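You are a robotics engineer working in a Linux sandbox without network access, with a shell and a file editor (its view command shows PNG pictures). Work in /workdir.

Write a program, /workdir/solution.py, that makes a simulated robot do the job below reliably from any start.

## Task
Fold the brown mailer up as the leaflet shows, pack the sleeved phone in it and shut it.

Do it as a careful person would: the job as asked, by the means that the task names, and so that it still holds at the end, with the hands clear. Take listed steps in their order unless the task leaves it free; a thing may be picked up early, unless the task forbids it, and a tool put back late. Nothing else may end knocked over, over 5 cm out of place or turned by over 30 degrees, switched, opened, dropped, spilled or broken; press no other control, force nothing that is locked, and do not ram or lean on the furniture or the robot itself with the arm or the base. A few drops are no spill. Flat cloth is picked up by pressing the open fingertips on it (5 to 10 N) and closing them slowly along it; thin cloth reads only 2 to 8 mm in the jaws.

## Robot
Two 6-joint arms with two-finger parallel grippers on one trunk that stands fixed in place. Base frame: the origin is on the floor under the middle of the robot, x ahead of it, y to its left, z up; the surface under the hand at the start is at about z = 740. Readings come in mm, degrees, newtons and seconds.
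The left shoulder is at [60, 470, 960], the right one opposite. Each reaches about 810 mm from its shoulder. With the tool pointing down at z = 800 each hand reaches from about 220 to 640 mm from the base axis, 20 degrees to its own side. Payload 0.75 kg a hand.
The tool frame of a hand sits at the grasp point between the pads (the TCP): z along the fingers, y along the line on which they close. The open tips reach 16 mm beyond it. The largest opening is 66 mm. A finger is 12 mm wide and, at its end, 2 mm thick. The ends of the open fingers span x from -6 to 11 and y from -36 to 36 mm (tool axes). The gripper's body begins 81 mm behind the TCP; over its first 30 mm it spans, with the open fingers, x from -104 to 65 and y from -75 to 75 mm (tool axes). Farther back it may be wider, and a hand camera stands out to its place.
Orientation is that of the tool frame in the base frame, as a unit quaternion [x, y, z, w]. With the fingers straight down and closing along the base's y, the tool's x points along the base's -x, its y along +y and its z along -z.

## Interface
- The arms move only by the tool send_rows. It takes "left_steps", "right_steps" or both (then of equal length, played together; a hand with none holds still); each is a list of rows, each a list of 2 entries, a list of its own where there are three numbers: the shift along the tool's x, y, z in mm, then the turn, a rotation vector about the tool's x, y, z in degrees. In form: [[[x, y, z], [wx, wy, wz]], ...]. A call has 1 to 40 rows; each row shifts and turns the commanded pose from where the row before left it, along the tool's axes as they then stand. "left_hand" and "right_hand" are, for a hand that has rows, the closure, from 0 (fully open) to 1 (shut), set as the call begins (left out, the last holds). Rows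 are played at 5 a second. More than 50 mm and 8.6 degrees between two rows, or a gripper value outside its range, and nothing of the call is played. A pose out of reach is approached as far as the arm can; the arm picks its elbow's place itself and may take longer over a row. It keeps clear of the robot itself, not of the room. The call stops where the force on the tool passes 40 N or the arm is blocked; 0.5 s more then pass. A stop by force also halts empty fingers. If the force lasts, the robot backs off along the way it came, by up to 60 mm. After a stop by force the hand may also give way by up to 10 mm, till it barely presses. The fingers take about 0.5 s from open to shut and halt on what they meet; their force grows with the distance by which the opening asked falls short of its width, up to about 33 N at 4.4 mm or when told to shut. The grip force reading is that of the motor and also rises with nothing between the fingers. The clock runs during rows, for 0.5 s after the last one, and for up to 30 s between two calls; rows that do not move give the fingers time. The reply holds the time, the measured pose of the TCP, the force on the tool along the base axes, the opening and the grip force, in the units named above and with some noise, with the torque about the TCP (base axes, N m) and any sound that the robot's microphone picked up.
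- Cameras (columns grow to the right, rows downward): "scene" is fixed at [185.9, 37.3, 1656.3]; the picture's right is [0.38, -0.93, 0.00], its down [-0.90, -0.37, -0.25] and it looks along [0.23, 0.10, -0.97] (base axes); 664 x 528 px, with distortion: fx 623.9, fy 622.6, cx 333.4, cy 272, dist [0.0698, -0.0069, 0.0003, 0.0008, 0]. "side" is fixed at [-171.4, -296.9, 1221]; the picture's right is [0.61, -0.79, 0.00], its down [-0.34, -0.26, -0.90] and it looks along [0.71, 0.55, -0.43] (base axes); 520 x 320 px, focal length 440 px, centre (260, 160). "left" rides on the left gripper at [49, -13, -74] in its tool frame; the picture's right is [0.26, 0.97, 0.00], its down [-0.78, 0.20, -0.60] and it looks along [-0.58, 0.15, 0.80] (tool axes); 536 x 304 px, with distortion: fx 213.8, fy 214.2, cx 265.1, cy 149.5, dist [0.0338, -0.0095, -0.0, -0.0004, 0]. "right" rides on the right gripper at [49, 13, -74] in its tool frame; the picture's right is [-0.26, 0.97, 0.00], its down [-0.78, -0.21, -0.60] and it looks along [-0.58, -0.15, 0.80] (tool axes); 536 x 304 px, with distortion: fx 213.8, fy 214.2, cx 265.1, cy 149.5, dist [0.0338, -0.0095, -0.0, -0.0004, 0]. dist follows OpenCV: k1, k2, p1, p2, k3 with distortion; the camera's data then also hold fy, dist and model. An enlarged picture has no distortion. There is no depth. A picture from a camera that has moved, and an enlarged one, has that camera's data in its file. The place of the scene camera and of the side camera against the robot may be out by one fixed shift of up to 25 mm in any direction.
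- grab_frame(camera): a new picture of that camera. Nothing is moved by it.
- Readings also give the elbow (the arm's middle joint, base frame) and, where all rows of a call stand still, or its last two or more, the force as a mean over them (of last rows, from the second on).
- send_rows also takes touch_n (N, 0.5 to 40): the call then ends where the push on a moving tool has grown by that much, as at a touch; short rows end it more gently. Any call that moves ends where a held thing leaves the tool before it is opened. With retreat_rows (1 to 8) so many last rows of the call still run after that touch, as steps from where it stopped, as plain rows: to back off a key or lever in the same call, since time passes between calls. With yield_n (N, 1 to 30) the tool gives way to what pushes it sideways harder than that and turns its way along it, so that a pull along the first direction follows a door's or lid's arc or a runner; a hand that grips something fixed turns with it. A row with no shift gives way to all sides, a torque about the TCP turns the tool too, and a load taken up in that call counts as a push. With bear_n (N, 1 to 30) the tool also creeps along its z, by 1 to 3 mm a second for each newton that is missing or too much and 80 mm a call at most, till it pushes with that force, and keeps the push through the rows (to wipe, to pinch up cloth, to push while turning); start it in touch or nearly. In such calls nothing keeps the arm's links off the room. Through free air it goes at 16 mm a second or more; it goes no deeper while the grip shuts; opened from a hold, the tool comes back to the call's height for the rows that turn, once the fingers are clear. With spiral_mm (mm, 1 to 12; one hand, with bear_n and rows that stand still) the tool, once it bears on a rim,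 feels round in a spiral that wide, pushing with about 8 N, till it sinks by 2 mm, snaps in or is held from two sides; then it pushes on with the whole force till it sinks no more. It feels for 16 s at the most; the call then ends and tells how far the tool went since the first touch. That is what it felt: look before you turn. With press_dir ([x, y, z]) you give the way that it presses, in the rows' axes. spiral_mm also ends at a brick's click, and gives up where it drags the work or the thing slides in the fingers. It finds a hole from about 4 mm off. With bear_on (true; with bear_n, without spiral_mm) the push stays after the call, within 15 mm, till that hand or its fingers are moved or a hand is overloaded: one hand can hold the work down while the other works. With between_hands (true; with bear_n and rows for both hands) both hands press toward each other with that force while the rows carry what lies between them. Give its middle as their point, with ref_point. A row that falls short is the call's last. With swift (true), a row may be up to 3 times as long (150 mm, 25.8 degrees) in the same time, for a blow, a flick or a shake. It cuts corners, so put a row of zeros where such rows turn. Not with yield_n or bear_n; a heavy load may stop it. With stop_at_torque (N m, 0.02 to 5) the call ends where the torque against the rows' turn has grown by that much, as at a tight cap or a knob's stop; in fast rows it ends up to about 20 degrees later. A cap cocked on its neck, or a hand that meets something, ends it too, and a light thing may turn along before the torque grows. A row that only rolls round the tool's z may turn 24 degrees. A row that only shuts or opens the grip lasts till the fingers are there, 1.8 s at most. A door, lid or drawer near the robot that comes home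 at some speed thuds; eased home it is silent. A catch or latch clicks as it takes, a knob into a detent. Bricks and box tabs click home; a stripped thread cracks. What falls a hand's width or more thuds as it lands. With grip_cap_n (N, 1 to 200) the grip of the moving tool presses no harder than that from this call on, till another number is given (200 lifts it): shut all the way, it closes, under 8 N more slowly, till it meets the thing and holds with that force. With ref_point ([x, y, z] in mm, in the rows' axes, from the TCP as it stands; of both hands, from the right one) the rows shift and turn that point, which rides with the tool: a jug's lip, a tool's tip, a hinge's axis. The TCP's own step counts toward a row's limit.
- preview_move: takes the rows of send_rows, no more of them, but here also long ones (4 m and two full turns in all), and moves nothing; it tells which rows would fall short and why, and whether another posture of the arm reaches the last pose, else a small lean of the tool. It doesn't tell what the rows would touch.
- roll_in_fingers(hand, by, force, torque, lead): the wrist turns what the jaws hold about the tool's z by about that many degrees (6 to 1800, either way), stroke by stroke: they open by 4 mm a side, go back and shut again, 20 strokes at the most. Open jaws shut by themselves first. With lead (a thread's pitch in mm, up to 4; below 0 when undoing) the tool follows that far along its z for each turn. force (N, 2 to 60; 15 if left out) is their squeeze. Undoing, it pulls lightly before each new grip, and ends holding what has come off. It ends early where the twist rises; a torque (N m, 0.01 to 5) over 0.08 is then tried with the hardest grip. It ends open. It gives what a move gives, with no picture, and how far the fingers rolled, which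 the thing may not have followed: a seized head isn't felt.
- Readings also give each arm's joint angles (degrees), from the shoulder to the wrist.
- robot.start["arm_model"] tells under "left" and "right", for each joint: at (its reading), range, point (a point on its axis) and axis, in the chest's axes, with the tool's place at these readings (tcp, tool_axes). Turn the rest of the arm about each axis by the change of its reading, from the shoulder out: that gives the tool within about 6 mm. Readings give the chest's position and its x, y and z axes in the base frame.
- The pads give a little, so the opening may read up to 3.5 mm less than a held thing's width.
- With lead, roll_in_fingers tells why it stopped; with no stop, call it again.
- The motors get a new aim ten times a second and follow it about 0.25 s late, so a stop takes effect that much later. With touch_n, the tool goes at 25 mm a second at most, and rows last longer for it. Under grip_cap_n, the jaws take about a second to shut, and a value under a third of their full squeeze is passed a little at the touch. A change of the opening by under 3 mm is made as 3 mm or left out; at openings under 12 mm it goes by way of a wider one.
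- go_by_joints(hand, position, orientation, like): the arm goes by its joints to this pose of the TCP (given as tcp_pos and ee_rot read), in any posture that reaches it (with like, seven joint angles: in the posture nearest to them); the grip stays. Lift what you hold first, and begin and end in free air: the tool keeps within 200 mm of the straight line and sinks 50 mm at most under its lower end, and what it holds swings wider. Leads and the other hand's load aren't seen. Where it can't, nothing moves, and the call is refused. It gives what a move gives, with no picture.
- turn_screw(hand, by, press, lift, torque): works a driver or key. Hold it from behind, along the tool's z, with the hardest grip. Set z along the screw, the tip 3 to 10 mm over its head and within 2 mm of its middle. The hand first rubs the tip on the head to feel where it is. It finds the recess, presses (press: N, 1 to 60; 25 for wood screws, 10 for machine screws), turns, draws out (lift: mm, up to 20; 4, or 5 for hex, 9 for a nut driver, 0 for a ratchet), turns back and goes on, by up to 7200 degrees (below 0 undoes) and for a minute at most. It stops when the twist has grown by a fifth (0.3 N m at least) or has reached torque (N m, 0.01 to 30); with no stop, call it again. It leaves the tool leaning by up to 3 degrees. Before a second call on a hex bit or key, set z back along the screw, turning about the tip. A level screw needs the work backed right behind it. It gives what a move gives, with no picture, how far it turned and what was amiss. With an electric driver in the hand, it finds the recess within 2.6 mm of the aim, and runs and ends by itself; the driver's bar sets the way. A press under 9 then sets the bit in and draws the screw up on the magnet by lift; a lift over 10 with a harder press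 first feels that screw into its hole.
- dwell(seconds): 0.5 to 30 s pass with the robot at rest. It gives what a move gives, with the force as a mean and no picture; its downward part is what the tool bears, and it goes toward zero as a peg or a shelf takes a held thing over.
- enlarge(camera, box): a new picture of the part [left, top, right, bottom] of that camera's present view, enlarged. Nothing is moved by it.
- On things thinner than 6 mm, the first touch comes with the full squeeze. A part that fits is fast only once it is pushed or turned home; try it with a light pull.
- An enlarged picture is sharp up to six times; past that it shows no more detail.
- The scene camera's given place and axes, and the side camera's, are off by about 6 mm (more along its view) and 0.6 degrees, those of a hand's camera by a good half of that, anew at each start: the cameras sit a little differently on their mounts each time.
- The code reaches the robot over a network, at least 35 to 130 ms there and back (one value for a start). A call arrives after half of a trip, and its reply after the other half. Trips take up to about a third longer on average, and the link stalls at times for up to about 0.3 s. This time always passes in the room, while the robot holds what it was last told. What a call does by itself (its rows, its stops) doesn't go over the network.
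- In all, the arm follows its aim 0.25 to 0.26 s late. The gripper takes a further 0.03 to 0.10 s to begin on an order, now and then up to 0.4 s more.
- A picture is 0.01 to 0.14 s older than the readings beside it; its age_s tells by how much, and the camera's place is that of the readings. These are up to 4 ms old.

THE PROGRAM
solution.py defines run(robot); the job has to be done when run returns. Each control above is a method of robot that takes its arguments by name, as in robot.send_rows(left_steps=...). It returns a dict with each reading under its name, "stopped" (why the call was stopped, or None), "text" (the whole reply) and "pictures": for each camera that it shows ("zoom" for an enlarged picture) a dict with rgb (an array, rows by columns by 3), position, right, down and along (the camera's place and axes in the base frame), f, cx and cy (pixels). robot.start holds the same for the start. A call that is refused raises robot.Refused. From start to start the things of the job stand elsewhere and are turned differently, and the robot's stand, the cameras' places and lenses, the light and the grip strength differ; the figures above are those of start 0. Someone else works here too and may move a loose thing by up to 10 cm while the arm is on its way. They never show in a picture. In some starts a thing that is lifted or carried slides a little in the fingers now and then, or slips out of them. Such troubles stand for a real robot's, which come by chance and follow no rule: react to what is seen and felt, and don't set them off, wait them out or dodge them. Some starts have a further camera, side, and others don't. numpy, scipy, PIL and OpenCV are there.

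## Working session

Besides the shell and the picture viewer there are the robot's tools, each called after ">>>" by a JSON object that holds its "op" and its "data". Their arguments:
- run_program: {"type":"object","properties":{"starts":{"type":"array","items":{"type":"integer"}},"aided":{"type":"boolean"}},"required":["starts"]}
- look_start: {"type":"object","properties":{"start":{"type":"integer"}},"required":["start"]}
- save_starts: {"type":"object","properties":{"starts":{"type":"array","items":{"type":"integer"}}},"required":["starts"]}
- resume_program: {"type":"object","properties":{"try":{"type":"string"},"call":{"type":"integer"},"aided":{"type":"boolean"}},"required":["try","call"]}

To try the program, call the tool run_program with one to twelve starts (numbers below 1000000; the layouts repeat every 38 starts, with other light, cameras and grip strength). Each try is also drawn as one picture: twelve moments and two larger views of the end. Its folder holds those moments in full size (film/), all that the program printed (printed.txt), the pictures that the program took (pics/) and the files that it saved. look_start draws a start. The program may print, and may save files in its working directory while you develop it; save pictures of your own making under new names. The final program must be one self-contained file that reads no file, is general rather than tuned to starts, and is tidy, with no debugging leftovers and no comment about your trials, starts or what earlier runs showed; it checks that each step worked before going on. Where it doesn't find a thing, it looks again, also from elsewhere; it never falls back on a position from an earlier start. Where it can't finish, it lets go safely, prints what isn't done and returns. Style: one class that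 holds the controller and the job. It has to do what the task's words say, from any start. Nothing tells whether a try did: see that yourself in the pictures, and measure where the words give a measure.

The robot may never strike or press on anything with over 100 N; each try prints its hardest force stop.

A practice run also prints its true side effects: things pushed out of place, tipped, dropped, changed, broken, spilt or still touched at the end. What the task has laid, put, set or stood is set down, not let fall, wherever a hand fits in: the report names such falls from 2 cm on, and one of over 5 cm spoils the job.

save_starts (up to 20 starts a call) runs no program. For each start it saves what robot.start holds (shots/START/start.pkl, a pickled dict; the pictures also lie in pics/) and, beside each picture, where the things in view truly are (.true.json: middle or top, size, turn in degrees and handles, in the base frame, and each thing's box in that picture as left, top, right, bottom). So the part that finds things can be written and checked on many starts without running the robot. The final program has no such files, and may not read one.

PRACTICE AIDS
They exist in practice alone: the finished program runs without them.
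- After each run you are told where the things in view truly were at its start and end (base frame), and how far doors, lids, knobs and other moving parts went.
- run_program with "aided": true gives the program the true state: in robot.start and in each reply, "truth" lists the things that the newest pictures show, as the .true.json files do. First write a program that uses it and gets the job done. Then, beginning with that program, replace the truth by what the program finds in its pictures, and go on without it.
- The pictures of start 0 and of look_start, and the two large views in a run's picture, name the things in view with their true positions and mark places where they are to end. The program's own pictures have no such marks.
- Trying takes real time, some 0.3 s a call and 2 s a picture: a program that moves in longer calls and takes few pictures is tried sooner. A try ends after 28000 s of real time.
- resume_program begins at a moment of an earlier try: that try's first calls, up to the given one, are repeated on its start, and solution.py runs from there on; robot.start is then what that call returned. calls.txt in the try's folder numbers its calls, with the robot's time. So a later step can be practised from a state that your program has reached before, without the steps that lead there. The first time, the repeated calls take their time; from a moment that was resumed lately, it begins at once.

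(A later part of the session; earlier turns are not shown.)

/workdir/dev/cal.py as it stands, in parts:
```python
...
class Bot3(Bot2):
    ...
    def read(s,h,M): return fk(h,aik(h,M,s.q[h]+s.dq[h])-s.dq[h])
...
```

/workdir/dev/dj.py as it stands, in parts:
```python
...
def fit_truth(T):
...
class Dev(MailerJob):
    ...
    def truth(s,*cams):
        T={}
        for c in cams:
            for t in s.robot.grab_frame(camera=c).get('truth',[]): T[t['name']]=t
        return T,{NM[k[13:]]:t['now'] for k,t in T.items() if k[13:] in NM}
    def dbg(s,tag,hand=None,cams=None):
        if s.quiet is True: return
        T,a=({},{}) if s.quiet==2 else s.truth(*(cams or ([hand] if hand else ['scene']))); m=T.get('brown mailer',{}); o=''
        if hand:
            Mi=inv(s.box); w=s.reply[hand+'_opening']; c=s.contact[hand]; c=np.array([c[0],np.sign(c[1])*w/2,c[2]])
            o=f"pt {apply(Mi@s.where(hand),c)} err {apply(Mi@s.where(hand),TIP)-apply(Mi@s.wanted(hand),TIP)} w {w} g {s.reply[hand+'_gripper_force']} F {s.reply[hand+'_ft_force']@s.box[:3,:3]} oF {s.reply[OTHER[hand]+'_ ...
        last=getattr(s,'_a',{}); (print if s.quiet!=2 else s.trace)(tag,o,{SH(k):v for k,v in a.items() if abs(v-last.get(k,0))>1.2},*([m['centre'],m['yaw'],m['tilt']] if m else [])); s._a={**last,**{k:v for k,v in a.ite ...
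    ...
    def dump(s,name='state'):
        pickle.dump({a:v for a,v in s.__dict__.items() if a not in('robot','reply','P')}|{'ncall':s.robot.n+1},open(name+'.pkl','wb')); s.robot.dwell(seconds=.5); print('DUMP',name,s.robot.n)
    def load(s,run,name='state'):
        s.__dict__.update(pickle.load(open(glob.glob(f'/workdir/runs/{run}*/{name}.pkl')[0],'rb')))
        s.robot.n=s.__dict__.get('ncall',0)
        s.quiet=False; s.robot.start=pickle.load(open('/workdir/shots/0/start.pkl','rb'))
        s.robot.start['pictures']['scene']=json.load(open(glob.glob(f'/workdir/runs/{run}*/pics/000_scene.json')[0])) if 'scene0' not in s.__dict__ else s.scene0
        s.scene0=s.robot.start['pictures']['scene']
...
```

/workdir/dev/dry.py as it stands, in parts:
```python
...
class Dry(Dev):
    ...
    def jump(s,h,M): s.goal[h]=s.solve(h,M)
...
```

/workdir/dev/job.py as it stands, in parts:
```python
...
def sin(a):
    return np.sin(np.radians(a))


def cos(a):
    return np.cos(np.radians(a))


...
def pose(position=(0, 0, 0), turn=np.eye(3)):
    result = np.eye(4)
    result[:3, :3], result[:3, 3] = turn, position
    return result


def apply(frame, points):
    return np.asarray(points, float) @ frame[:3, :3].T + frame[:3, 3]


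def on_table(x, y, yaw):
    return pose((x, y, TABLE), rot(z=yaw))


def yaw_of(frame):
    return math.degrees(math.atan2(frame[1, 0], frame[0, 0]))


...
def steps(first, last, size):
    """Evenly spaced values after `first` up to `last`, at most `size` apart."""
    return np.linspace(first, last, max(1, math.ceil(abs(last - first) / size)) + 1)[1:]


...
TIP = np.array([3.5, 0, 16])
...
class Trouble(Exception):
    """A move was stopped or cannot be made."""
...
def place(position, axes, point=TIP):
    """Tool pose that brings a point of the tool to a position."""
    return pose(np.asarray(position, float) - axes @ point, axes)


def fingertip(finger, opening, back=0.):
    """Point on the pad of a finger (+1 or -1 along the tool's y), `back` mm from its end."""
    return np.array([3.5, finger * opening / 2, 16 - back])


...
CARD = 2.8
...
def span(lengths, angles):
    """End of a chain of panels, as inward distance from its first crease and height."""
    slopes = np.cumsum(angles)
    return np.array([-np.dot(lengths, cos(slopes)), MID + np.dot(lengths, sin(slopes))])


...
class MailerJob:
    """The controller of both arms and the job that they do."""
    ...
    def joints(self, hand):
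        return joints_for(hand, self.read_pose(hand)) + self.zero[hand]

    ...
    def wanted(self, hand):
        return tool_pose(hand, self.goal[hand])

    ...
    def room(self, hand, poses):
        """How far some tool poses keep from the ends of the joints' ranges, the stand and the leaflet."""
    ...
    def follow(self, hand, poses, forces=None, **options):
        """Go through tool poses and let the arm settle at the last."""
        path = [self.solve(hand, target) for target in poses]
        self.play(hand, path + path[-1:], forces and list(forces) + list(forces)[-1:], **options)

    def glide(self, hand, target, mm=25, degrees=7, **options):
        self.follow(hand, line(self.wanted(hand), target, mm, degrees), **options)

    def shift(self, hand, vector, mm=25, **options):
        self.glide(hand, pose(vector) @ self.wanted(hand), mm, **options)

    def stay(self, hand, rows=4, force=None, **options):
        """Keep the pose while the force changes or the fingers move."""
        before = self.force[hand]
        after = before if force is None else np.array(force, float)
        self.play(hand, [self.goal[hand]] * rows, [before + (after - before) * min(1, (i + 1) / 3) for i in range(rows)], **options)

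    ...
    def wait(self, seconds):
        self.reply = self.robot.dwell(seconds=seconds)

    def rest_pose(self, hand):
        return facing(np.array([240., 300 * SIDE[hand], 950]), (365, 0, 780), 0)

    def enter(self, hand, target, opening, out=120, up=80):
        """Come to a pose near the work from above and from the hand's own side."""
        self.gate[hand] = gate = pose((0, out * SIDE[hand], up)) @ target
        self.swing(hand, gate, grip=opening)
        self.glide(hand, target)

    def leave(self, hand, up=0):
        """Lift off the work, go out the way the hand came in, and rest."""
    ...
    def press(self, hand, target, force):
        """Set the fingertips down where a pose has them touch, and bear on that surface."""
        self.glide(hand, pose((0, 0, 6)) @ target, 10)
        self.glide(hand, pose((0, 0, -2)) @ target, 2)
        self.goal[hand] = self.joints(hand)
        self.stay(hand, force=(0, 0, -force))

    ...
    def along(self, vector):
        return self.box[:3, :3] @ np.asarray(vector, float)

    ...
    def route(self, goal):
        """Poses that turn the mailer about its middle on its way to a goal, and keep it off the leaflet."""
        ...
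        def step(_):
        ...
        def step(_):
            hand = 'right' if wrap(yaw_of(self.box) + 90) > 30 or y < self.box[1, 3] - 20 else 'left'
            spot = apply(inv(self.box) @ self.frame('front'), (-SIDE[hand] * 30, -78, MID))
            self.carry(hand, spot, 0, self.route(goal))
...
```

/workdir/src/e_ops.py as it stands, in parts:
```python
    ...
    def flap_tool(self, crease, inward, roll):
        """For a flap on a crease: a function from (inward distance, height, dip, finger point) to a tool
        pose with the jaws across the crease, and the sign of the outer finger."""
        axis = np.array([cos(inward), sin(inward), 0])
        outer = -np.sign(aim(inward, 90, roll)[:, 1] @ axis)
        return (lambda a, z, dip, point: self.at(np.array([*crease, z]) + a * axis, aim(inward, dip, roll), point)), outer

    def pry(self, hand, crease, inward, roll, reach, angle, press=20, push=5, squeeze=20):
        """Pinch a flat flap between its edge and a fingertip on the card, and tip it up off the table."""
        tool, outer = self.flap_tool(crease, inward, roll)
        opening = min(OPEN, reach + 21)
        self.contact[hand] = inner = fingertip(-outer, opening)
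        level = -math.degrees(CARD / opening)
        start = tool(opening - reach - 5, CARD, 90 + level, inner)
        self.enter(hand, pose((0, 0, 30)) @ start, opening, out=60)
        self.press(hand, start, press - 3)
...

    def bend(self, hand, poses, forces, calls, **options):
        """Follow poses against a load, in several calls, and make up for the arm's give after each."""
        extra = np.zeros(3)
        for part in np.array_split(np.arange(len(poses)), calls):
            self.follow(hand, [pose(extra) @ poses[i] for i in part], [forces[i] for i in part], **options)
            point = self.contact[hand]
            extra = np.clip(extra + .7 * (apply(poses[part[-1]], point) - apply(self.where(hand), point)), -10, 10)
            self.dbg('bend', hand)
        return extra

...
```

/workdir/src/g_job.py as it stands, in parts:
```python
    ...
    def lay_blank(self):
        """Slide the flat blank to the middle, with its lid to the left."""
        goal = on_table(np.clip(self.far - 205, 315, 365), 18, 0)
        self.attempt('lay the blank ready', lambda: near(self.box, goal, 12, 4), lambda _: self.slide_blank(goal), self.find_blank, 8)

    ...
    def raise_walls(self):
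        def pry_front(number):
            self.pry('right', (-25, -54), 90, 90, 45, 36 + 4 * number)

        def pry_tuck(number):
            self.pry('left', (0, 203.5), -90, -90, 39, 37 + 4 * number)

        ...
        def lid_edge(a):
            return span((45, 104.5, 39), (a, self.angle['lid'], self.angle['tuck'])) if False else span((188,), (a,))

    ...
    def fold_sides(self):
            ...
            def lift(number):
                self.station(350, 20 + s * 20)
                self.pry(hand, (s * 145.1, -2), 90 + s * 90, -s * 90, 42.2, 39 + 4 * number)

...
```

View /workdir/view/sheet.png

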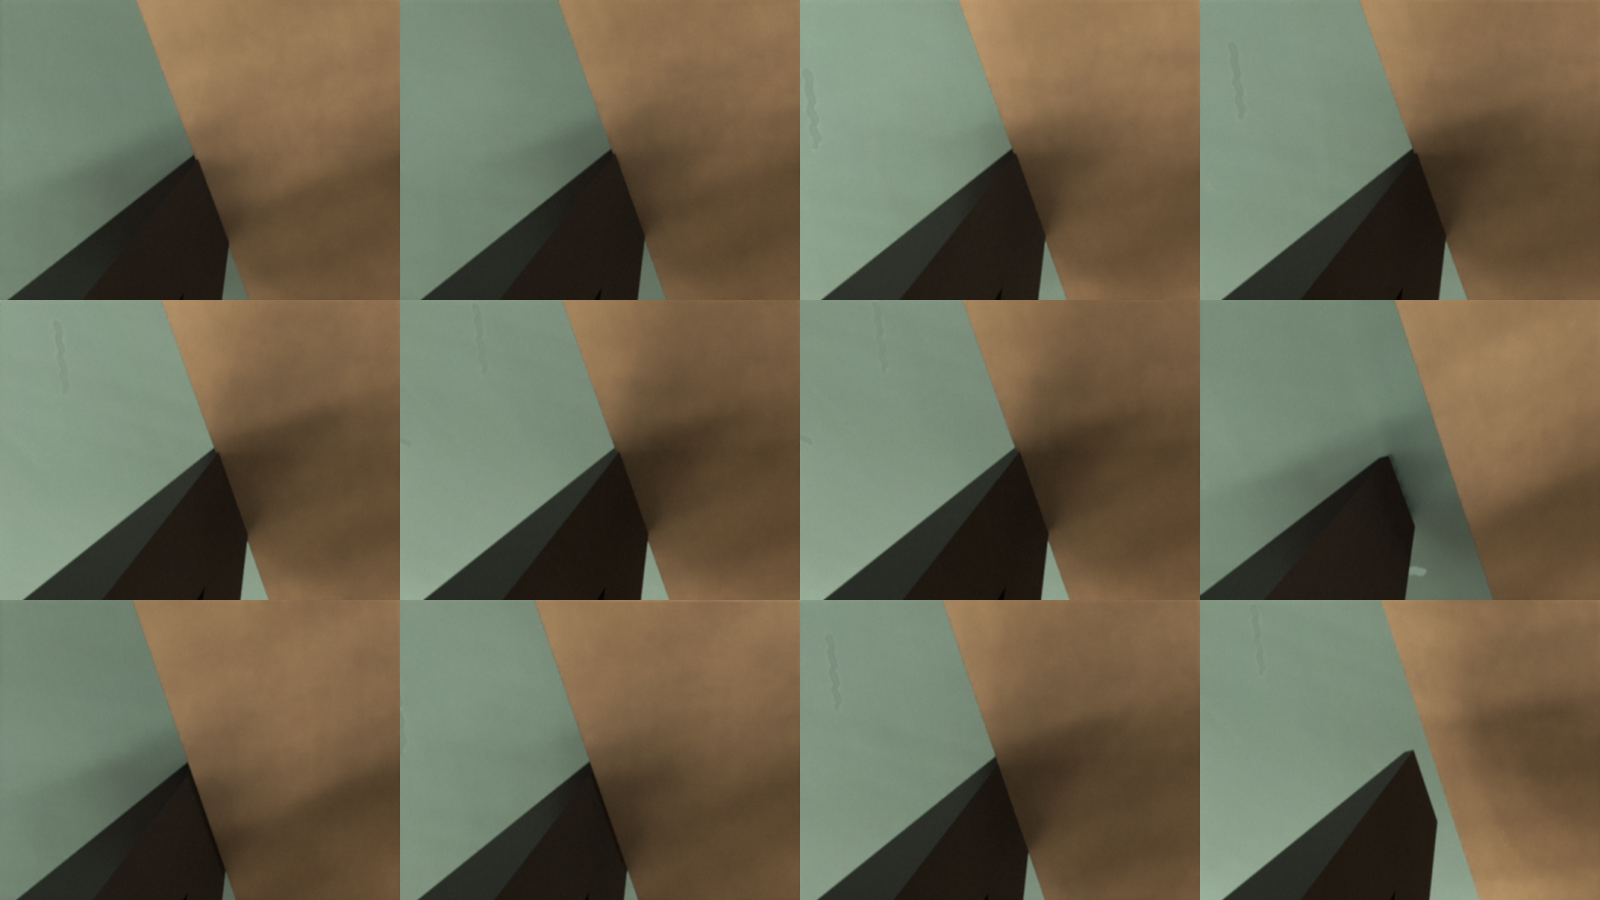

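```bash
cd /workdir; python3 - <<'E'
import re
p='src/e_ops.py'; s=open(p).read()
a=s.index("    def pry(self"); b=s.index("    def bend(self")
s=s[:a]+'''    def pry(self, hand, crease, inward, roll, reach, angles):
        """Pinch a flat flap between its edge and a fingertip on its crease, and tip it up off the table."""
        tool, outer = self.flap_tool(crease, inward, roll)
        opening = reach + 7
        self.contact[hand] = inner = fingertip(-outer, opening)
        level = -math.degrees(CARD / opening)
        start = tool(1.5, CARD, 90 + level, inner)
        self.enter(hand, pose((0, 0, 30)) @ start, opening, out=60)
        self.press(hand, start, 16)
        self.dbg('pressed', hand)
        self.stay(hand, 7, force=(0, 0, -19), grip=reach - 12, grip_cap_n=15)
        self.dbg('pinched', hand)
        width = self.reply[hand + '_opening']
        if width < reach - 8:
            raise Trouble('the fingers missed the edge of the flap')
        pivot = apply(self.wanted(hand), fingertip(-outer, width))
        tilt = lambda a: place(pivot, tool(0, 0, 90 + a, TIP)[:3, :3], fingertip(-outer, width))
        last = level
        for angle in angles:
            ahead = [a for a in steps(last, angle + level, 1) if self.room(hand, [tilt(a)]) > 1]
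            if ahead and self.reply[hand + '_gripper_force'] > 4:
                self.follow(hand, [tilt(a) for a in ahead])
                self.dbg('lifted', hand)
                self.wait(5)
                last = ahead[-1]
        self.dbg('held', hand)
        self.follow(hand, [tilt(a) for a in steps(last, last / 2, 2)])
        self.goal[hand] = self.joints(hand)
        self.stay(hand, 3, force=(0, 0, -2))
        self.stay(hand, 3, force=(0, 0, 3), grip=opening, grip_cap_n=200)
        self.force[hand] = np.zeros(3)
        self.shift(hand, -40 * self.wanted(hand)[:3, 2], 10)
        self.leave(hand)

'''+s[b:]
open(p,'w').write(s)
p='src/g_job.py'; s=open(p).read()
s=s.replace("self.pry('right', (-25, -54), 90, 90, 45, 36 + 4 * number)","self.pry('right', (-45, -54), 90, 90, 45, (23, 29, 35))")
s=s.replace("self.pry('left', (0, 203.5), -90, -90, 39, 37 + 4 * number)","self.pry('left', (0, 203.5), -90, -90, 39, (23, 29, 35))")
s=s.replace("-s * 90, 42.2, 39 + 4 * number)","-s * 90, 42.2, (23, 30, 37))")
s=s.replace("return span((45, 104.5, 39), (a, self.angle['lid'], self.angle['tuck'])) if False else span((188,), (a,))","return span((188,), (a,))")
s=s.replace("np.clip(self.far - 205, 315, 365)","np.clip(self.far - 205, 315, 345)")
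open(p,'w').write(s)
p='dev/dj.py'; s=open(p).read()
s+='''    def stages(s,*names):
        try:
            for n in names: getattr(s,n)(); s.dump(n)
        except (Trouble,s.robot.Refused) as t: print('NOT DONE',t); s.dump('fail')
'''
open(p,'w').write(s)
E
cat > solution.py <<'E'
import sys; sys.path.insert(0,'/workdir/dev')
from dj import *
def run(robot):
    j=Dev(robot); j.load('055','prepare'); j.quiet=2
    j.stages('raise_walls','fold_ears','fold_sides','pack_phone','shut_lid','return_tray')
E
```

```text
(no output)
```

>>> {"op": "resume_program", "data": {"try": "055_start40", "call": 130, "aided": true}}

```text
start 40: the program ran to its end; ended at 654 s after 229 calls; force stops 0; side effects: rb tray was pushed out of place; picture: runs/062_start40/film.png
truly, at the start (base frame, mm): brown mailer middle [366.0, 69.0, 741.0], turned -28.0 degrees; sleeved phone middle [344.0, -152.0, 756.0], turned -124.0 degrees; brown mailer inside top [367.0, 72.0, 743.0], turned -28.0 degrees; blue parts tray middle [344.0, -152.0, 745.0], turned -124.0 degrees; brown mailer right front ear middle [430.0, -51.0, 741.0], turned to -0.0 degrees (shut 90.0, open 0.0); brown mailer front wall middle [330.0, 1.0, 741.0], turned to 0.0 degrees (shut 90.0, open 0.0); brown mailer right outer wall middle [468.0, 14.0, 741.0], turned to 0.0 degrees (shut 90.0, open 0.0); brown mailer right wall top middle [491.0, 2.0, 741.0], turned to 0.0 degrees (shut 90.0, open 0.0); brown mailer right inner wall middle [513.0, -10.0, 741.0], turned to 0.0 degrees (shut 90.0, open 0.0); brown mailer left lid wing middle [351.0, 250.0, 741.0], turned to 0.0 degrees (shut 90.0, open 0.0); brown mailer left back ear middle [301.0, 188.0, 741.0], turned to 0.0 degrees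 (shut 90.0, open 0.0); brown mailer lid middle [436.0, 203.0, 741.0], turned to -0.0 degrees (shut 90.0, open 0.0); brown mailer back wall middle [401.0, 136.0, 741.0], turned to -0.0 degrees (shut 90.0, open 0.0); brown mailer tuck flap middle [470.0, 265.0, 741.0], turned to -0.0 degrees (shut 90.0, open 0.0); brown mailer left outer wall middle [263.0, 123.0, 741.0], turned to 0.0 degrees (shut 90.0, open 0.0); brown mailer left wall top middle [240.0, 135.0, 741.0], turned to 0.0 degrees (shut 90.0, open 0.0)
truly, at the end (base frame, mm): brown mailer middle [339.0, 16.0, 742.0], turned -90.0 degrees; sleeved phone middle [359.0, -333.0, 756.0], turned -125.0 degrees; brown mailer inside top [343.0, 16.0, 743.0], turned -90.0 degrees; blue parts tray middle [360.0, -332.0, 745.0], turned -125.0 degrees; brown mailer left front ear middle [279.0, 129.0, 762.0], turned to -14.2 degrees (shut 90.0, open 0.0); brown mailer left inner wall middle [339.0, 184.0, 742.0], turned to -0.0 degrees (shut 90.0, open 0.0); brown mailer left wall top middle [339.0, 158.0, 742.0], turned to -0.0 degrees (shut 90.0, open 0.0); brown mailer right inner wall middle [340.0, -151.0, 742.0], turned to -0.0 degrees (shut 90.0, open 0.0); brown mailer right front ear middle [279.0, -96.0, 762.0], turned to -14.2 degrees (shut 90.0, open 0.0); brown mailer left outer wall middle [339.0, 132.0, 742.0], turned to 0.2 degrees (shut 90.0, open 0.0); brown mailer right wall top middle [340.0, -126.0, 742.0], turned to 0.1 degrees (shut 90.0, open 0.0); brown mailer right outer wall middle [340.0, -100.0, 741.0], turned to -0.0 degrees (shut 90.0, open 0.0); brown mailer left back ear middle [409.0, 130.0, 756.0], turned to 0.1 degrees (shut 90.0, open 0.0); brown mailer left lid wing middle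 [466.0, 114.0, 809.0], turned to 0.2 degrees (shut 90.0, open 0.0); brown mailer right back ear middle [409.0, -97.0, 756.0], turned to 0.3 degrees (shut 90.0, open 0.0); brown mailer front wall middle [285.0, 16.0, 764.0], turned to 87.6 degrees (shut 90.0, open 0.0)
truly, parts that move: brown mailer right front ear turns from 90 (shut) to 0 (open) degrees: -0 at the start, -30.3 to 0.3 on the way, -14.2 at the end; brown mailer front wall turns from 90 (shut) to 0 (open) degrees: 0 at the start, -0.3 to 147.1 on the way, 87.6 at the end; brown mailer right outer wall turns from 90 (shut) to 0 (open) degrees: 0 at the start, 0 to 0.3 on the way, -0 at the end; brown mailer right wall top turns from 90 (shut) to 0 (open) degrees: 0 at the start, -0.1 to 0.1 on the way, 0.1 at the end; brown mailer right inner wall turns from 90 (shut) to 0 (open) degrees: 0 at the start, 0 to 0 on the way, -0 at the end; brown mailer left lid wing turns from 90 (shut) to 0 (open) degrees: 0 at the start, 0 to 0.3 on the way, 0.2 at the end; brown mailer left back ear turns from 90 (shut) to 0 (open) degrees: 0 at the start, 0 to 0.1 on the way, 0.1 at the end; brown mailer lid turns from 90 (shut) to 0 (open) degrees: -0 at the start, -0.1 to 13.8 on the way, 0.6 at the end
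STEP lift the front wall 0
LOOK [359.9  25.9] -3.5 {}
STEP lift the front wall 1
LOOK [359.2  23.3] -4.3 {}
STEP lift the front wall 2
STOP stopped in row 3 (right hand): the held thing left the tool; the comma
LOOK [359.9  23.9] -4.6 {'front': 14.9}
STEP lift the tuck flap 0
LOOK [359.9  23.2] -4.5 {}
STEP lift the tuck flap 1
LOOK [360.2  20.9] -4.1 {}
STEP lift the tuck flap 2
LOOK [360.7  17.6] -4.2 {'tuck': 15.5}
STEP raise the front wall 0
LOOK [361.   16.1] -3.7 {'front': 87.6, 'Lfe': -14.3}
STEP lift the back wall 0
LOOK [362.   17.4] -3.6 {'back': 44.2, 'lid': 1.0, 'tuck': 17.5}
STEP raise the back wall 0
STEP move the mailer 0
LOOK [338.8  17.7] -89.1 {'Rfe': -14.2}
raise the back wall: the left hand cannot reach so far
LOOK [338.8  17.7] -89.1 {}
STEP raise the back wall 1
raise the back wall: the left hand cannot reach so far
LOOK [338.3  17.4] -89.2 {}
STEP raise the back wall 2
raise the back wall: the left hand cannot reach so far
LOOK [338.3  17.4] -89.2 {}
NOT DONE could not raise the back wall
DUMP fail 229
```

```bash
cd /workdir; cat runs/062*/trace.txt | cut -c1-200
```

```text
0 STEP lift the front wall 0
5 pressed pt [-47.4 -53.3   2.3] err [ 0.1 -0.1  0. ] w 52.5 g 0.5 F [ 5.1  8.3 23.4] oF [-1.4 -0.1  1.3] {}
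6 pinched pt [-47.9 -58.2   1.8] err [-0.4 -0.3 -0.2] w 42.9 g 12.6 F [ 1.8  2.  20.1] oF [-0.5  0.1  0. ] {}
7 lifted pt [-48.2 -61.    2.2] err [-0.7  1.6 -1.6] w 33.0 g 0.1 F [-0.7 -2.3 17. ] oF [-1.1 -0.5 -0.4] {}
8 held pt [-48.3 -61.    2.2] err [-0.8  1.6 -1.6] w 32.7 g 0.0 F [ 0.4 -0.5 17.3] oF [-0.6 -0.1 -0.9] {}
18 STEP lift the front wall 1
23 pressed pt [-45.5 -53.8   2.2] err [ 0.4 -0.2 -0.2] w 52.8 g 1.2 F [ 3.7  9.2 21.7] oF [ 0.5 -0.2 -0.3] {}
24 pinched pt [-46.  -58.7   1.8] err [-0.1 -0.3 -0.3] w 42.9 g 13.9 F [ 2.   3.3 21.3] oF [-0.   0.1 -0.1] {}
25 lifted pt [-46.5 -61.7   2.3] err [-0.6  1.3 -1.6] w 33.0 g 0.1 F [-1.2 -2.  17. ] oF [-0.   0.8 -0.2] {}
26 held pt [-46.6 -61.9   2.3] err [-0.7  1.3 -1.6] w 32.7 g 0.1 F [ 0.4 -0.1 17.9] oF [-0.5 -0.5 -0.3] {}
36 STEP lift the front wall 2
41 pressed pt [-47.9 -54.8   2.1] err [ 0.1 -0.3 -0.2] w 52.1 g 0.0 F [ 4.   5.4 19.3] oF [-0.5 -0.2  0.3] {}
42 pinched pt [-48.6 -58.6   1.9] err [-0.5  0.3 -0.2] w 43.2 g 13.4 F [ 1.5  1.8 18.3] oF [ 0.4 -0.9  0.4] {}
43 lifted pt [-48.6 -58.4   2.4] err [-0.6  0.7  0.3] w 42.6 g 13.4 F [-3.1 -9.  22. ] oF [ 0.3 -0.2  0. ] {}
45 lifted pt [-48.3 -58.8   2.9] err [-0.3  0.6  0.6] w 41.9 g 12.7 F [ -5.  -10.   23.1] oF [-0.2 -0.9 -0.1] {}
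47 lifted pt [-48.2 -58.4   3.2] err [-0.1  0.9  0.5] w 41.9 g 12.1 F [-4.9 -9.1 22. ] oF [ 0.3  0.4 -0.6] {}
48 held pt [-48.2 -58.2   3.2] err [-0.1  1.   0.5] w 41.9 g 12.0 F [-3.7 -9.5 21.7] oF [0.  0.  0.2] {}
59 STEP lift the tuck flap 0
64 pressed pt [  1.3 201.    3.6] err [-1.4  0.6 -1.5] w 45.2 g 0.1 F [ 4.6 -2.1 14.1] oF [-1.5 -0.4  1.1] {}
65 pinched pt [  1.2 205.9   3.1] err [-1.6  1.5 -1.7] w 37.3 g 12.7 F [ 4.6 -1.5 16.1] oF [-1.6 -0.8  0.9] {}
66 lifted pt [  1.2 211.7   4. ] err [-1.8  2.1 -2.7] w 26.1 g 0.2 F [-5.5  3.3 13.7] oF [-1.4 -1.   0.3] {}
67 held pt [  1.1 211.6   3.9] err [-1.8  1.8 -2.8] w 25.7 g 0.1 F [-5.   4.2 14.4] oF [-0.4 -0.2  0.9] {}
77 STEP lift the tuck flap 1
82 pressed pt [ -1.1 202.1   3.3] err [ 0.   0.  -0.2] w 45.9 g 0.0 F [-0.1 -1.  22.7] oF [-0.7  0.7  0.2] {}
83 pinched pt [ -1.4 204.8   2.9] err [-0.3 -1.2 -0.4] w 38.0 g 14.1 F [ 4.7 -2.9 26.5] oF [ 0.3 -0.3  1.2] {}
84 lifted pt [ -1.8 208.3   3.5] err [-0.8 -3.  -1.7] w 26.7 g 0.0 F [-3.6  1.8 18.5] oF [-0.4 -0.2 -0.2] {}
85 held pt [ -1.8 208.3   3.5] err [-0.7 -3.2 -1.8] w 26.4 g 0.1 F [-3.9  1.6 18.5] oF [-0.7 -0.3  0.5] {}
95 STEP lift the tuck flap 2
100 pressed pt [ -1.5 201.8   3.2] err [-0.1  0.  -0.2] w 45.5 g 0.0 F [ 5.1 -3.1 24.4] oF [ 0.6  0.  -0.7] {}
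101 pinched pt [ -2.2 204.4   3.1] err [-0.7 -0.6 -0.2] w 38.9 g 13.5 F [ 1.8 -1.6 24.1] oF [-0.9  0.   0.3] {}
102 lifted pt [ -2.2 205.3   3.5] err [-0.7 -0.7 -0.2] w 37.0 g 11.5 F [-5.3  4.4 21.2] oF [-0.3 -0.4  0.1] {}
104 lifted pt [ -1.9 205.3   3.7] err [-0.4 -0.7 -0.2] w 36.6 g 12.0 F [-5.7  4.8 20.7] oF [-0.2 -0.   0. ] {}
106 lifted pt [ -1.8 205.3   3.9] err [-0.4 -0.8 -0.1] w 36.3 g 11.2 F [-6.3  5.6 23.1] oF [ 0.6 -0.5 -0.6] {}
107 held pt [ -1.8 205.2   3.9] err [-0.3 -1.  -0. ] w 36.3 g 11.4 F [-6.   4.7 22.5] oF [ 0.3 -0.4  0.2] {}
117 STEP raise the front wall 0
126 bend pt [ -24.  -118.5    8.9] err [ 1.   0.3 -1.8] w 30.4 g 0.1 F [-2.5 -3.2  1.9] oF [-0.9  3.1 19. ] {}
127 bend pt [ -25.2 -104.8    8. ] err [ 0.5 -0.3 -1.5] w 30.4 g 0.2 F [-2.3 -2.5  3.1] oF [-1.3  2.2 18.5] {}
128 bend pt [-25.1 -95.    4.2] err [ 0.4 -1.6 -3.5] w 30.7 g 0.1 F [-2.7 -4.   3. ] oF [-1.2  2.9 19. ] {}
128 under pt [-25.1 -95.    4.2] err [ 0.4 -1.6 -3.5] w 30.7 g 0.1 F [-2.7 -4.   3. ] oF [-1.2  2.9 19. ] {}
129 bend pt [-24.4 -81.7  24.5] err [ 0.5 -0.2 -3.4] w 31.7 g 2.9 F [ 0.1 -4.3 -7.8] oF [-0.7  3.2 19.2] {}
130 bend pt [-24.8 -63.6  35.9] err [ 0.5 -1.1 -4.5] w 31.7 g 2.8 F [-2.7 -8.9 -1.4] oF [-1.2  3.2 18.7] {}
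131 bend pt [-26.6 -38.5  39.5] err [-1.   1.8 -1.2] w 30.7 g 0.7 F [-3.8 -8.6  4. ] oF [-1.   2.7 16.7] {}
132 bend pt [-26.7 -24.2  28.7] err [-2.2  0.3  2.4] w 29.7 g 0.0 F [-3.8 -9.2 11. ] oF [-0.4  0.3 17.6] {}
134 held pt [-26.3 -21.4  25.3] err [-3.1  2.6  2. ] w 29.7 g 0.2 F [-5.  -6.  10.8] oF [-2.3  2.  19. ] {}
136 off pt [-24.9 -82.9  45.1] err [ 0. -1. -2.] w 30.4 g 0.0 F [ 2.1  4.3 -4.2] oF [-0.1  2.6 17.7] {}
148 STEP lift the back wall 0
157 bend pt [ -0.1 264.3   8.6] err [-0.1  1.6 -1. ] w 29.7 g 0.1 F [-3.8  1.4  4.1] oF [-1.4 -3.2 17.4] {}
158 bend pt [  0.6 247.2   6.5] err [ 0.6  0.2 -1.2] w 29.7 g 0.0 F [-5.1  2.3  3.6] oF [-1.7 -4.  16.5] {}
159 bend pt [ -0.6 236.9   6.2] err [-0.2  0.3  0. ] w 29.7 g 0.3 F [-3.9  1.7  2.9] oF [-1.5 -3.  17.1] {}
159 under pt [ -0.6 236.9   6.2] err [-0.2  0.3  0. ] w 29.7 g 0.3 F [-3.9  1.7  2.9] oF [-1.5 -3.  17.1] {}
160 bend pt [ -0.1 212.   68.1] err [-0.   1.8  0.4] w 30.0 g 0.7 F [-0.7  1.2 -5.7] oF [-1.2 -3.4 16.9] {}
161 bend pt [  1.2 162.8 128. ] err [ 1.2  1.  -0.9] w 30.0 g 0.8 F [-0.8  2.7 -5. ] oF [-1.  -2.4 17.7] {}
162 bend pt [ -1.3 109.2 161.4] err [-0.5  0.2  0.9] w 30.0 g 0.9 F [-5.2  5.7  0.2] oF [-1.3 -3.4 17. ] {}
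163 bend pt [ -0.5  48.  170.1] err [-0.6 -0.9  1.2] w 29.7 g 0.2 F [-4.7  6.3  0.8] oF [-1.8 -3.5 17.6] {}
165 held pt [ -1.3  50.3 165.2] err [-1.7  0.4 -3.3] w 29.7 g 0.3 F [-1.5  1.3  1.2] oF [-0.6 -1.9 16.5] {}
167 off pt [ -3.  188.6 127.8] err [-2.9  1.5 -3.2] w 29.7 g 0.0 F [ 5.7 -2.8 -4.6] oF [-1.  -2.3 17.5] {}
179 STEP raise the back wall 0
179 STEP move the mailer 0
183 gripped pt [ 28.1 -55.4  22.2] err [-1.9 -0.4 -3.2] w 2.3 g 13.6 F [-4.7 -6.6  2.9] oF [-1.8  2.2  1.2] {}
204 STEP raise the back wall 1
216 STEP raise the back wall 2
```

```bash
cd /workdir; cat > solution.py <<'E'
import sys; sys.path.insert(0,'/workdir/dev')
from dj import *
def pry(self, hand, crease, inward, roll, reach, cap, press=19, push=0, inside=1.5, extra=0):
        tool, outer = self.flap_tool(crease, inward, roll)
        opening = reach + 5.5 + inside
        self.contact[hand] = inner = fingertip(-outer, opening)
        level = -math.degrees(CARD / opening)+extra
        start = tool(inside, CARD, 90 + level, inner)
        self.quiet=True
        if self.gate[hand] is None: self.enter(hand, pose((0, 0, 30)) @ start, opening, out=60)
        else: self.glide(hand,pose((0, 0, 20)) @ start,grip=opening,grip_cap_n=200)
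        self.press(hand, start, 16)
        self.stay(hand, 7, force=self.along((push * cos(inward), push * sin(inward), -press)), grip=reach - 12, grip_cap_n=cap)
        width = self.reply[hand + '_opening']
        pivot = apply(self.wanted(hand), fingertip(-outer, width))
        tilt = lambda a: place(pivot, tool(0, 0, 90 + a, TIP)[:3, :3], fingertip(-outer, width))
        o=[]
        for a in np.arange(level,28,3):
            self.follow(hand, [tilt(max(level,a+d)) for d in (-2,-1,0)])
            ang=self.truth(hand)[1].get('front' if hand=='right' else 'tuck')
            o.append(f"{ang}({self.reply[hand+'_opening']},{self.reply[hand+'_gripper_force']:.0f})")
            if self.reply[hand+'_gripper_force']<2: break
        print('cap',cap,'press',press,'push',push,'inside',inside,'extra',extra,*o)
        self.goal[hand] = self.joints(hand)
        self.stay(hand, 3, force=(0, 0, -2))
        self.stay(hand, 3, force=(0, 0, 3), grip=opening, grip_cap_n=200)
        self.force[hand] = np.zeros(3)
        self.shift(hand, -30 * self.wanted(hand)[:3, 2], 10)
        self.box=self.gauge@fit_truth(self.truth('scene',hand)[0])
def run(robot):
    j=Dev(robot); j.load('055','prepare')
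    for cap in (6,10,15,22,30): pry(j,'right',(-45,-54),90,90,45,cap)
    j.leave('right')
    for cap in (10,22,30): pry(j,'left',(0,203.5),-90,-90,39,cap)
E
```

```text
(no output)
```

>>> {"op": "resume_program", "data": {"try": "055_start40", "call": 130, "aided": true}}

```text
start 40: the program crashed; ended at 306 s after 111 calls; force stops 0; side effects: rb tray was pushed out of place; return box front is still touched; picture: runs/063_start40/film.png
truly, at the start (base frame, mm): brown mailer middle [366.0, 69.0, 741.0], turned -28.0 degrees; sleeved phone middle [344.0, -152.0, 756.0], turned -124.0 degrees; brown mailer inside top [367.0, 72.0, 743.0], turned -28.0 degrees; blue parts tray middle [344.0, -152.0, 745.0], turned -124.0 degrees; brown mailer right front ear middle [430.0, -51.0, 741.0], turned to -0.0 degrees (shut 90.0, open 0.0); brown mailer front wall middle [330.0, 1.0, 741.0], turned to 0.0 degrees (shut 90.0, open 0.0); brown mailer right outer wall middle [468.0, 14.0, 741.0], turned to 0.0 degrees (shut 90.0, open 0.0); brown mailer right wall top middle [491.0, 2.0, 741.0], turned to 0.0 degrees (shut 90.0, open 0.0); brown mailer right inner wall middle [513.0, -10.0, 741.0], turned to 0.0 degrees (shut 90.0, open 0.0); brown mailer left lid wing middle [351.0, 250.0, 741.0], turned to 0.0 degrees (shut 90.0, open 0.0); brown mailer left back ear middle [301.0, 188.0, 741.0], turned to 0.0 degrees (shut 90.0, open 0.0); brown mailer lid middle [436.0, 203.0, 741.0], turned to -0.0 degrees (shut 90.0, open 0.0); brown mailer back wall middle [401.0, 136.0, 741.0], turned to -0.0 degrees (shut 90.0, open 0.0); brown mailer tuck flap middle [470.0, 265.0, 741.0], turned to -0.0 degrees (shut 90.0, open 0.0); brown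 mailer left outer wall middle [263.0, 123.0, 741.0], turned to 0.0 degrees (shut 90.0, open 0.0); brown mailer left wall top middle [240.0, 135.0, 741.0], turned to 0.0 degrees (shut 90.0, open 0.0)
truly, at the end (base frame, mm): brown mailer middle [369.0, 41.0, 741.0], turned -4.0 degrees; sleeved phone middle [359.0, -333.0, 756.0], turned -125.0 degrees; brown mailer inside top [370.0, 45.0, 743.0], turned -4.0 degrees; brown mailer front wall middle [364.0, -30.0, 754.0], turned to 35.7 degrees (shut 90.0, open 0.0); brown mailer left front ear middle [252.0, -21.0, 754.0], turned to 0.0 degrees (shut 90.0, open 0.0); brown mailer left outer wall middle [254.0, 50.0, 742.0], turned to 0.5 degrees (shut 90.0, open 0.0); brown mailer left wall top middle [228.0, 52.0, 742.0], turned to 0.0 degrees (shut 90.0, open 0.0); brown mailer left inner wall middle [203.0, 53.0, 742.0], turned to -0.0 degrees (shut 90.0, open 0.0); brown mailer back wall middle [375.0, 118.0, 742.0], turned to 0.0 degrees (shut 90.0, open 0.0); brown mailer right front ear middle [477.0, -38.0, 754.0], turned to 0.1 degrees (shut 90.0, open 0.0); brown mailer left back ear middle [262.0, 125.0, 742.0], turned to 0.0 degrees (shut 90.0, open 0.0); brown mailer right outer wall middle [485.0, 33.0, 742.0], turned to 0.2 degrees (shut 90.0, open 0.0); brown mailer right wall top middle [511.0, 31.0, 742.0], turned to -0.1 degrees (shut 90.0, open 0.0); brown mailer right back ear middle [488.0, 108.0, 742.0], turned to 0.3 degrees (shut 90.0, open 0.0); brown mailer right inner wall middle [536.0, 29.0, 742.0], turned to -0.0 degrees (shut 90.0, open 0.0); brown mailer lid middle [380.0, 193.0, 742.0], turned to 0.0 degrees (shut 90.0, open 0.0)
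truly, parts that move: brown mailer right front ear turns from 90 (shut) to 0 (open) degrees: -0 at the start, -0 to 0.1 on the way, 0.1 at the end; brown mailer front wall turns from 90 (shut) to 0 (open) degrees: 0 at the start, -0.3 to 35.7 on the way, 35.7 at the end; brown mailer right outer wall turns from 90 (shut) to 0 (open) degrees: 0 at the start, 0 to 0.3 on the way, 0.2 at the end; brown mailer right wall top turns from 90 (shut) to 0 (open) degrees: 0 at the start, -0.1 to 0 on the way, -0.1 at the end; brown mailer right inner wall turns from 90 (shut) to 0 (open) degrees: 0 at the start, 0 to 0 on the way, -0 at the end; brown mailer left lid wing turns from 90 (shut) to 0 (open) degrees: 0 at the start, 0 to 0.1 on the way, 0.1 at the end; brown mailer left back ear turns from 90 (shut) to 0 (open) degrees: 0 at the start, 0 to 0 on the way, 0 at the end; brown mailer lid turns from 90 (shut) to 0 (open) degrees: -0 at the start, -0 to -0 on the way, 0 at the end
cap 6 press 19 push 0 inside 1.5 extra 0 0.1(45.2,6) 3.2(44.9,5) 6.7(44.9,5) 9.6(44.9,5) 12.8(44.6,4) 0.1(39.3,1)
cap 10 press 19 push 0 inside 1.5 extra 0 0.2(42.9,10) 3.7(42.2,8) 6.5(42.2,8) 9.6(42.2,8) 12.4(42.2,8) 15.3(42.2,8) 18.4(42.2,8) 21.1(42.2,8) 23.9(42.2,7) 27.1(42.2,11) 29.5(42.2,10)
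STOP stopped in row 3 (right hand): the held thing left the tool; the comma
cap 15 press 19 push 0 inside 1.5 extra 0 10.7(35.6,7) 13.7(35.6,7) 16.4(35.6,7) 18.9(35.6,6) 21.7(35.6,6) 24.3(35.6,6) 25.4(35.6,6) 25.3(35.3,7) 25.1(35.3,6) 7.8(32.3,0)
Traceback (most recent call last):
  File "solution.py", line 32, in run
    for cap in (6,10,15,22,30): pry(j,'right',(-45,-54),90,90,45,cap)
                                ~~~^^^^^^^^^^^^^^^^^^^^^^^^^^^^^^^^^^
  File "solution.py", line 19, in pry
    self.follow(hand, [tilt(max(level,a+d)) for d in (-2,-1,0)])
    ~~~~~~~~~~~^^^^^^^^^^^^^^^^^^^^^^^^^^^^^^^^^^^^^^^^^^^^^^^^^
  File "/workdir/dev/job.py", line 590, in follow
    path = [self.solve(hand, target) for target in poses]
            ~~~~~~~~~~^^^^^^^^^^^^^^
  File "/workdir/dev/job.py", line 524, in solve
    raise Trouble(f'a joint of the {hand} arm would pass its range')
job.Trouble: a joint of the right arm would pass its range
```

```bash
cd /workdir; python3 - <<'E'
p='src/e_ops.py'; s=open(p).read()
s=s.replace("self.stay(hand, 7, force=(0, 0, -19), grip=reach - 12, grip_cap_n=15)","self.stay(hand, 7, force=self.along((3 * cos(inward), 3 * sin(inward), -20)), grip=reach - 12, grip_cap_n=10.5)")
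s=s.replace("self.reply[hand + '_gripper_force'] > 4:","self.reply[hand + '_gripper_force'] > 3:")
open(p,'w').write(s)
E
cat dev/dry.py; sed -n 1,60p dev/t3.py; grep -n "raise_flap" -r runs/038*/solution.py runs/039*/solution.py 2>/dev/null | head; ls runs/038*
```

```text
"""offline dry run: reach and clearances"""
from dj import *
from scipy.spatial import cKDTree
def _loft(secs,step):
    P=[]
    for (s0,*a),(s1,*b) in zip(secs,secs[1:]):
        for t in np.linspace(0,1,max(2,int((s1-s0)/step)+1)):
            x0,x1,y0,y1=np.array(a)*(1-t)+np.array(b)*t; z=16-(s0+(s1-s0)*t)
            xs=np.linspace(x0,x1,max(2,int((x1-x0)/step)+1)); ys=np.linspace(y0,y1,max(2,int((y1-y0)/step)+1))
            P+=[(x,y,z) for i,x in enumerate(xs) for j,y in enumerate(ys) if t in(0,1) or i in(0,len(xs)-1) or j in(0,len(ys)-1)]
    return np.array(P)
FING=_loft([(0,-2.5,9.5,0,2),(52,-20,17,3.2,25),(80,-30,22,5,31),(97,-30,25,5,31)],4)
def _body(g):
    return np.vstack([_loft(s,9) for s in ([(97,-35,25,-75,75),(125,-35,25,-75,75)],[(125,-30,30,-30,30),(216,-30,30,-30,30)],[(105,-104,-60,-23,23),(160,-104,-60,-23,23)],
      [(130,-60,-30,-15,15),(170,-60,-30,-15,15)],[(90,42,65,-13*g-12,-13*g+12),(115,25,65,-13*g-12,-13*g+12)])])
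BODY={h:_body(SIDE[h]) for h in HANDS}
def fingers(w): return np.vstack([FING+[0,w/2,0],(FING+[0,w/2,0])*[1,-1,1]])
def poly_dist(P,o):
    a=np.array(o,float); b=np.roll(a,-1,0); e=b-a; keep=(e*e).sum(1)>1e-9; a=a[keep]; e=e[keep]; b=b[keep]
    d=P[:,None,:2]-a; t=np.clip((d*e).sum(2)/(e*e).sum(1),0,1); r=np.linalg.norm(d-t[...,None]*e,axis=2).min(1)
    y=P[:,None,1]; ins=(((a[:,1]>y)!=(b[:,1]>y))&(d[...,0]<e[:,0]*d[...,1]/np.where(e[:,1]==0,1e-9,e[:,1]))).sum(1)%2==1
    return np.hypot(np.where(ins,0,r),np.maximum(0,abs(P[:,2]-1.4)-1.4))
def panels_dist(P,F,skip=(),far=30):
    best=(far,'')
    for n,(_,_,_,o) in PANELS.items():
        if n in skip: continue
        L=apply(inv(F[n]),P); o=np.array(o); m=(abs(L[:,2])<best[0]+3)&(L[:,:2]>o.min(0)-best[0]).all(1)&(L[:,:2]<o.max(0)+best[0]).all(1)
        if m.any():
            d=poly_dist(L[m],o).min()
            if d<best[0]: best=(d,n)
    return best
def cloud(h,M,w):
    f=fingers(w); b=apply(M,BODY[h])
    try:
        q=joints_for(h,M); F=links(h,q); arm=np.linspace(F[2][:3,3],F[4][:3,3],16); b=np.vstack([b,arm-[0,0,25],arm+[0,25,0],arm-[0,25,0]])
    except Trouble: q=None
    return apply(M,f[f[:,2]<10]),b,q
def report(h,M,w,box,ang,skip=()):
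    F=panel_frames(box,ang); f,b,q=cloud(h,M,w); A=np.vstack([f,b])
    flat=tuple(n for n in PANELS if F[n][2,2]>.999 and abs(F[n][2,3]-TABLE)<2)
    slab=np.hypot(np.maximum(0,A[:,0]-170),np.maximum(0,np.maximum(A[:,2]-833,785-A[:,2]))).min()
    return dict(f=panels_dist(f,F,tuple(skip)+flat),b=panels_dist(b,F),tab=b[:,2].min()-740,slab=slab,q=q,xmax=A[:,0].max())
def apart(Ml,wl,Mr,wr):
    a=np.vstack(cloud('left',Ml,wl)[:2]); b=np.vstack(cloud('right',Mr,wr)[:2]); return cKDTree(a).query(b,distance_upper_bound=99)[0].min().clip(0,99)
def show(r): return f"fing {r['f'][0]:.0f} {SH(r['f'][1])} body {r['b'][0]:.0f} {SH(r['b'][1])} tab {r['tab']:.0f} slab {r['slab']:.0f} xmax {r['xmax']:.0f} q {None if r['q'] is None else np.round(r['q']).astype(int).tolist()}"
class Dry(Dev):
    skip=(); quiet=True; every=2
    def __init__(s,box,angle={}):
        s._g={h:joints_for(h,s.rest_pose(h)) for h in HANDS}; s.goal={}
        class R: Refused=KeyError; start={h+'_opening':66 for h in HANDS}
        super().__init__(R); s.box=box; s.angle.update(angle); s.worst={}; s.rows=0
    def read_pose(s,h): return tool_pose(h,s.goal.get(h,s._g[h]))
    def commands(s,h,path,forces=None):
        o=OTHER[h]
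        for q in list(path)[::-s.every]:
            M=tool_pose(h,q); r=report(h,M,s.opening[h],s.box,s.angle,s.skip)
            for k,v in (('fing',r['f']),('body',r['b']),('tab',(r['tab'],'')),('slab',(r['slab'],'')),('-x',(-r['xmax'],'')),('lee',(leeway(q),f'j{1+np.argmin(np.minimum(q-JOINT_RANGE[:,0],JOINT_RANGE[:,1]-q))}')),
                ('hands',(apart(*((M,s.opening[h],s.wanted(o),s.opening[o]) if h=='left' else (s.wanted(o),s.opening[o],M,s.opening[h]))),''))):
                if k not in s.worst or v[0]<s.worst[k][0]: s.worst[k]=(v[0],h[0]+':'+SH(v[1]))
        s.rows+=len(path); return super().commands(h,path,forces)
    def send(s,c,**k):
        for h in HANDS: s.reply[h+'_opening']=s.opening[h]
    def jump(s,h,M): s.goal[h]=s.solve(h,M)
    def wait(s,t): s.rows+=5*t
    def dbg(s,tag,*a,**k): s.mark(tag)
    def mark(s,tag=''):
        if s.worst: print(f'{tag:10}',' | '.join(f'{k} {v:.0f} {n}' for k,(v,n) in s.worst.items()),f'| t {s.rows/5:.0f}')
        s.worst={}
from dry import *
import json,time
def layout(i):
    s=pickle.load(open(f'/workdir/shots/{i}/start.pkl','rb')); T={}
    for f in glob.glob(f'/workdir/shots/{i}/pics/*.true.json'):
        for t in json.load(open(f))['things']: T[t['name']]=t
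    B=fit_truth(T); p=s['pictures']['scene']; v=make_view(p,camera_frame(p))
    b,q=search([v],mailer_solids({}),('card',),on_table(380,100,0),300,np.arange(0,360,4),6); flat=dict.fromkeys(PANELS,0.)
    b2,*_=fit([v],b,flat,dict(box=(20,5),camera=(.1,.01)),(8,4,2,2)); v.frame=B@inv(b2)@v.frame; ph=T['sleeved phone']
    return B,on_table(*ph['centre'][:2],ph['yaw']),v
if __name__=='__main__':
  for i in map(int,sys.argv[1:]) if (sys:=__import__('sys')).argv[1:] else range(38):
    B,tr,v=layout(i); j=Dry(B); j.every=3; j.view=lambda n:v; j.dbg=lambda *a:0; j.note=lambda *a:0; j.find_leaflet(); o=f'{i} far {j.far} '
    j.find_blank=lambda:v; n={h:0 for h in HANDS}
    def loc(h): n[h]+=1; return [(h,0,0)]
    j.locate_camera=loc; j.adjust=lambda s:0; j.survey(); j.mark(o+str(list(n.values())))
    j.tray=j.phone=tr; j.find_tray=j.find_phone=lambda:0; carry=j.carry
    def c2(h,spot,az,route,*a): carry(h,spot,az,route,*a); j.tray=route[-1]
    j.carry=c2; j.park_tray(); j.mark('  tray'); drag=j.drag; L=[]
    def d2(spots,route,*a): drag(spots,route,*a); j.box=route[-1]; L.append((len(spots),round(yaw_of(j.box)),round(min(apply(r,np.vstack(mailer_solids({})))[:,0].min() for r in route))))
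    j.drag=d2; j.lay_blank(); j.mark(f'  {L}')
runs/038_start25/solution.py:6:    j.raise_flap('left',(0,54),-90,aim(-90,48,-90),188,2,92,300,overlap=20)
runs/038_start25/solution.py:11:    j.raise_flap('left',(20,54),-90,aim(0,55),188,j.angle['back']+3,152,280,opening=40,overlap=20)
B1.pkl
B2.pkl
Y90.pkl
calls.txt
film
film.png
pics
printed.txt
solution.py
```

```bash
cd /workdir; cat > dev/t4.py <<'E'
"""dry run of the whole job after prepare, with random outcomes"""
from dry import *
import sys,collections
class D(Dry):
    every=4
    def __init__(s,rng,far):
        s.rng=rng; U=rng.uniform
        super().__init__(on_table(np.clip(far-205,315,345)+U(-9,9),18+U(-9,9),U(-4,4))); s.far=far
        s.tray_place=on_table(U(300,450),U(-250,0),U(0,180)); s.tray=s.phone=on_table(U(360,400),U(-350,-300),yaw_of(s.tray_place))
    def dbg(s,*a,**k): pass
    def note(s,*a): pass
    def find_tray(s): pass
    def find_phone(s): pass
    def withdraw(s): raise SystemError
    def attempt(s,what,done,step,look,tries=3):
        if done(): return
        s.what=what; U=s.rng.uniform
        try: step(0)
        except Trouble as t:
            import traceback; FAIL[what+': '+str(t)+' @'+'/'.join(f.name for f in traceback.extract_tb(t.__traceback__)[1:4])].append((round(s.far),*s.box[:2,3].round(),round(yaw_of(s.box))))
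            for h in HANDS: s.gate[h]=None; s.jump(h,s.rest_pose(h)); s.opening[h]=66
        A=s.angle; h='left' if 'left' in what else 'right'
        if what=='lift the front wall': A['front']=U(8,18)
        if what=='lift the tuck flap': A['tuck']=U(8,18)
        if what=='raise the front wall': A['front']=U(78,92); A['left front ear']=A['right front ear']=U(-16,0)
        if what=='lift the back wall': A['back']=U(36,54); A['lid']=U(0,3)
        if what=='raise the back wall': A['back']=U(68,88); A['lid']=U(0,10)
        if 'ears' in what: A[h+' front ear']=U(74,90); A[h+' back ear']=U(74,90)
        if 'side flap' in what: A[h+' inner']=U(9,20)
        if 'side wall' in what: A[h+' outer']=A[h+' top']=A[h+' inner']=90; A['front']=U(84,90); A['back']=U(82,90)
        if 'wing' in what: A[h+' wing']=U(80,95)
        if what=='bend the tuck flap': A['tuck']=U(44,60)
        if what=='shut the lid': A['lid']=90; A['tuck']=90
        if what=='pack the phone': s.phone=s.box
        if what not in('move the mailer',): s.box=s.box@pose((U(-3,3),U(-3,3),0),rot(z=U(-1.5,1.5)))
        W=WORST[what]
        for k,v in s.worst.items():
            if k not in W or v[0]<W[k][0]: W[k]=v
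        s.worst={}; TIME[what]=s.rows/5; s.rows=0
    def carry(s,h,spot,az,route,*a):
        super().carry(h,spot,az,route,*a); U=s.rng.uniform
        if a: s.tray=route[-1]
        else: s.box=route[-1]@pose((U(-8,8),U(-8,8),0),rot(z=U(-4,4)))
    def drag(s,spots,route,*a): super().drag(spots,route,*a); s.box=route[-1]
FAIL=collections.defaultdict(list); WORST=collections.defaultdict(dict); TIME={}
if len(sys.argv)>2: D.commands=MailerJob.commands
for i in range(int(sys.argv[1])):
    rng=np.random.default_rng(i); j=D(rng,[512,724,560,620][i%4])
    for st in (j.raise_walls,j.fold_ears,j.fold_sides,j.pack_phone,j.shut_lid,j.return_tray): st()
for w,W in WORST.items(): print(f'{w:32}',' | '.join(f'{k} {v:.0f} {n}' for k,(v,n) in W.items() if k not in('fing','body')),f't {TIME[w]:.0f}')
for k,v in FAIL.items(): print(len(v),k,np.array(v[:4]).astype(int).tolist())
E
cd dev; time python3 t4.py 40 fast | grep -v ' t [0-9]*$'
```

```text
40 lift the front wall: the fingers missed the edge of the flap @pry_front/pry [[512, 317, 14, -4], [724, 345, 26, -3], [560, 341, 14, 3], [620, 338, 13, 2]]
40 lift the tuck flap: the fingers missed the edge of the flap @pry_tuck/pry [[512, 320, 16, -5], [724, 342, 28, -3], [560, 342, 15, 1], [620, 335, 13, 2]]
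40 lift the right side flap: the fingers missed the edge of the flap @lift/pry [[512, 343, 38, -87], [724, 350, 35, -90], [560, 347, 37, -90], [620, 354, 41, -87]]
40 lift the left side flap: the fingers missed the edge of the flap @lift/pry [[512, 348, 7, -92], [724, 356, -6, -87], [560, 354, -1, -91], [620, 348, -1, -89]]
20 raise the back wall: the left hand cannot reach so far @back/raise_flap/enter [[724, 336, 19, -93], [560, 343, 20, -93], [620, 344, 20, -94], [724, 346, 24, -87]]
1 shut the lid: the right hand cannot reach so far @shut/shut/enter [[512, 380, 7, -91]]
real	1m10.510s
user	1m10.335s
sys	0m0.140s
```

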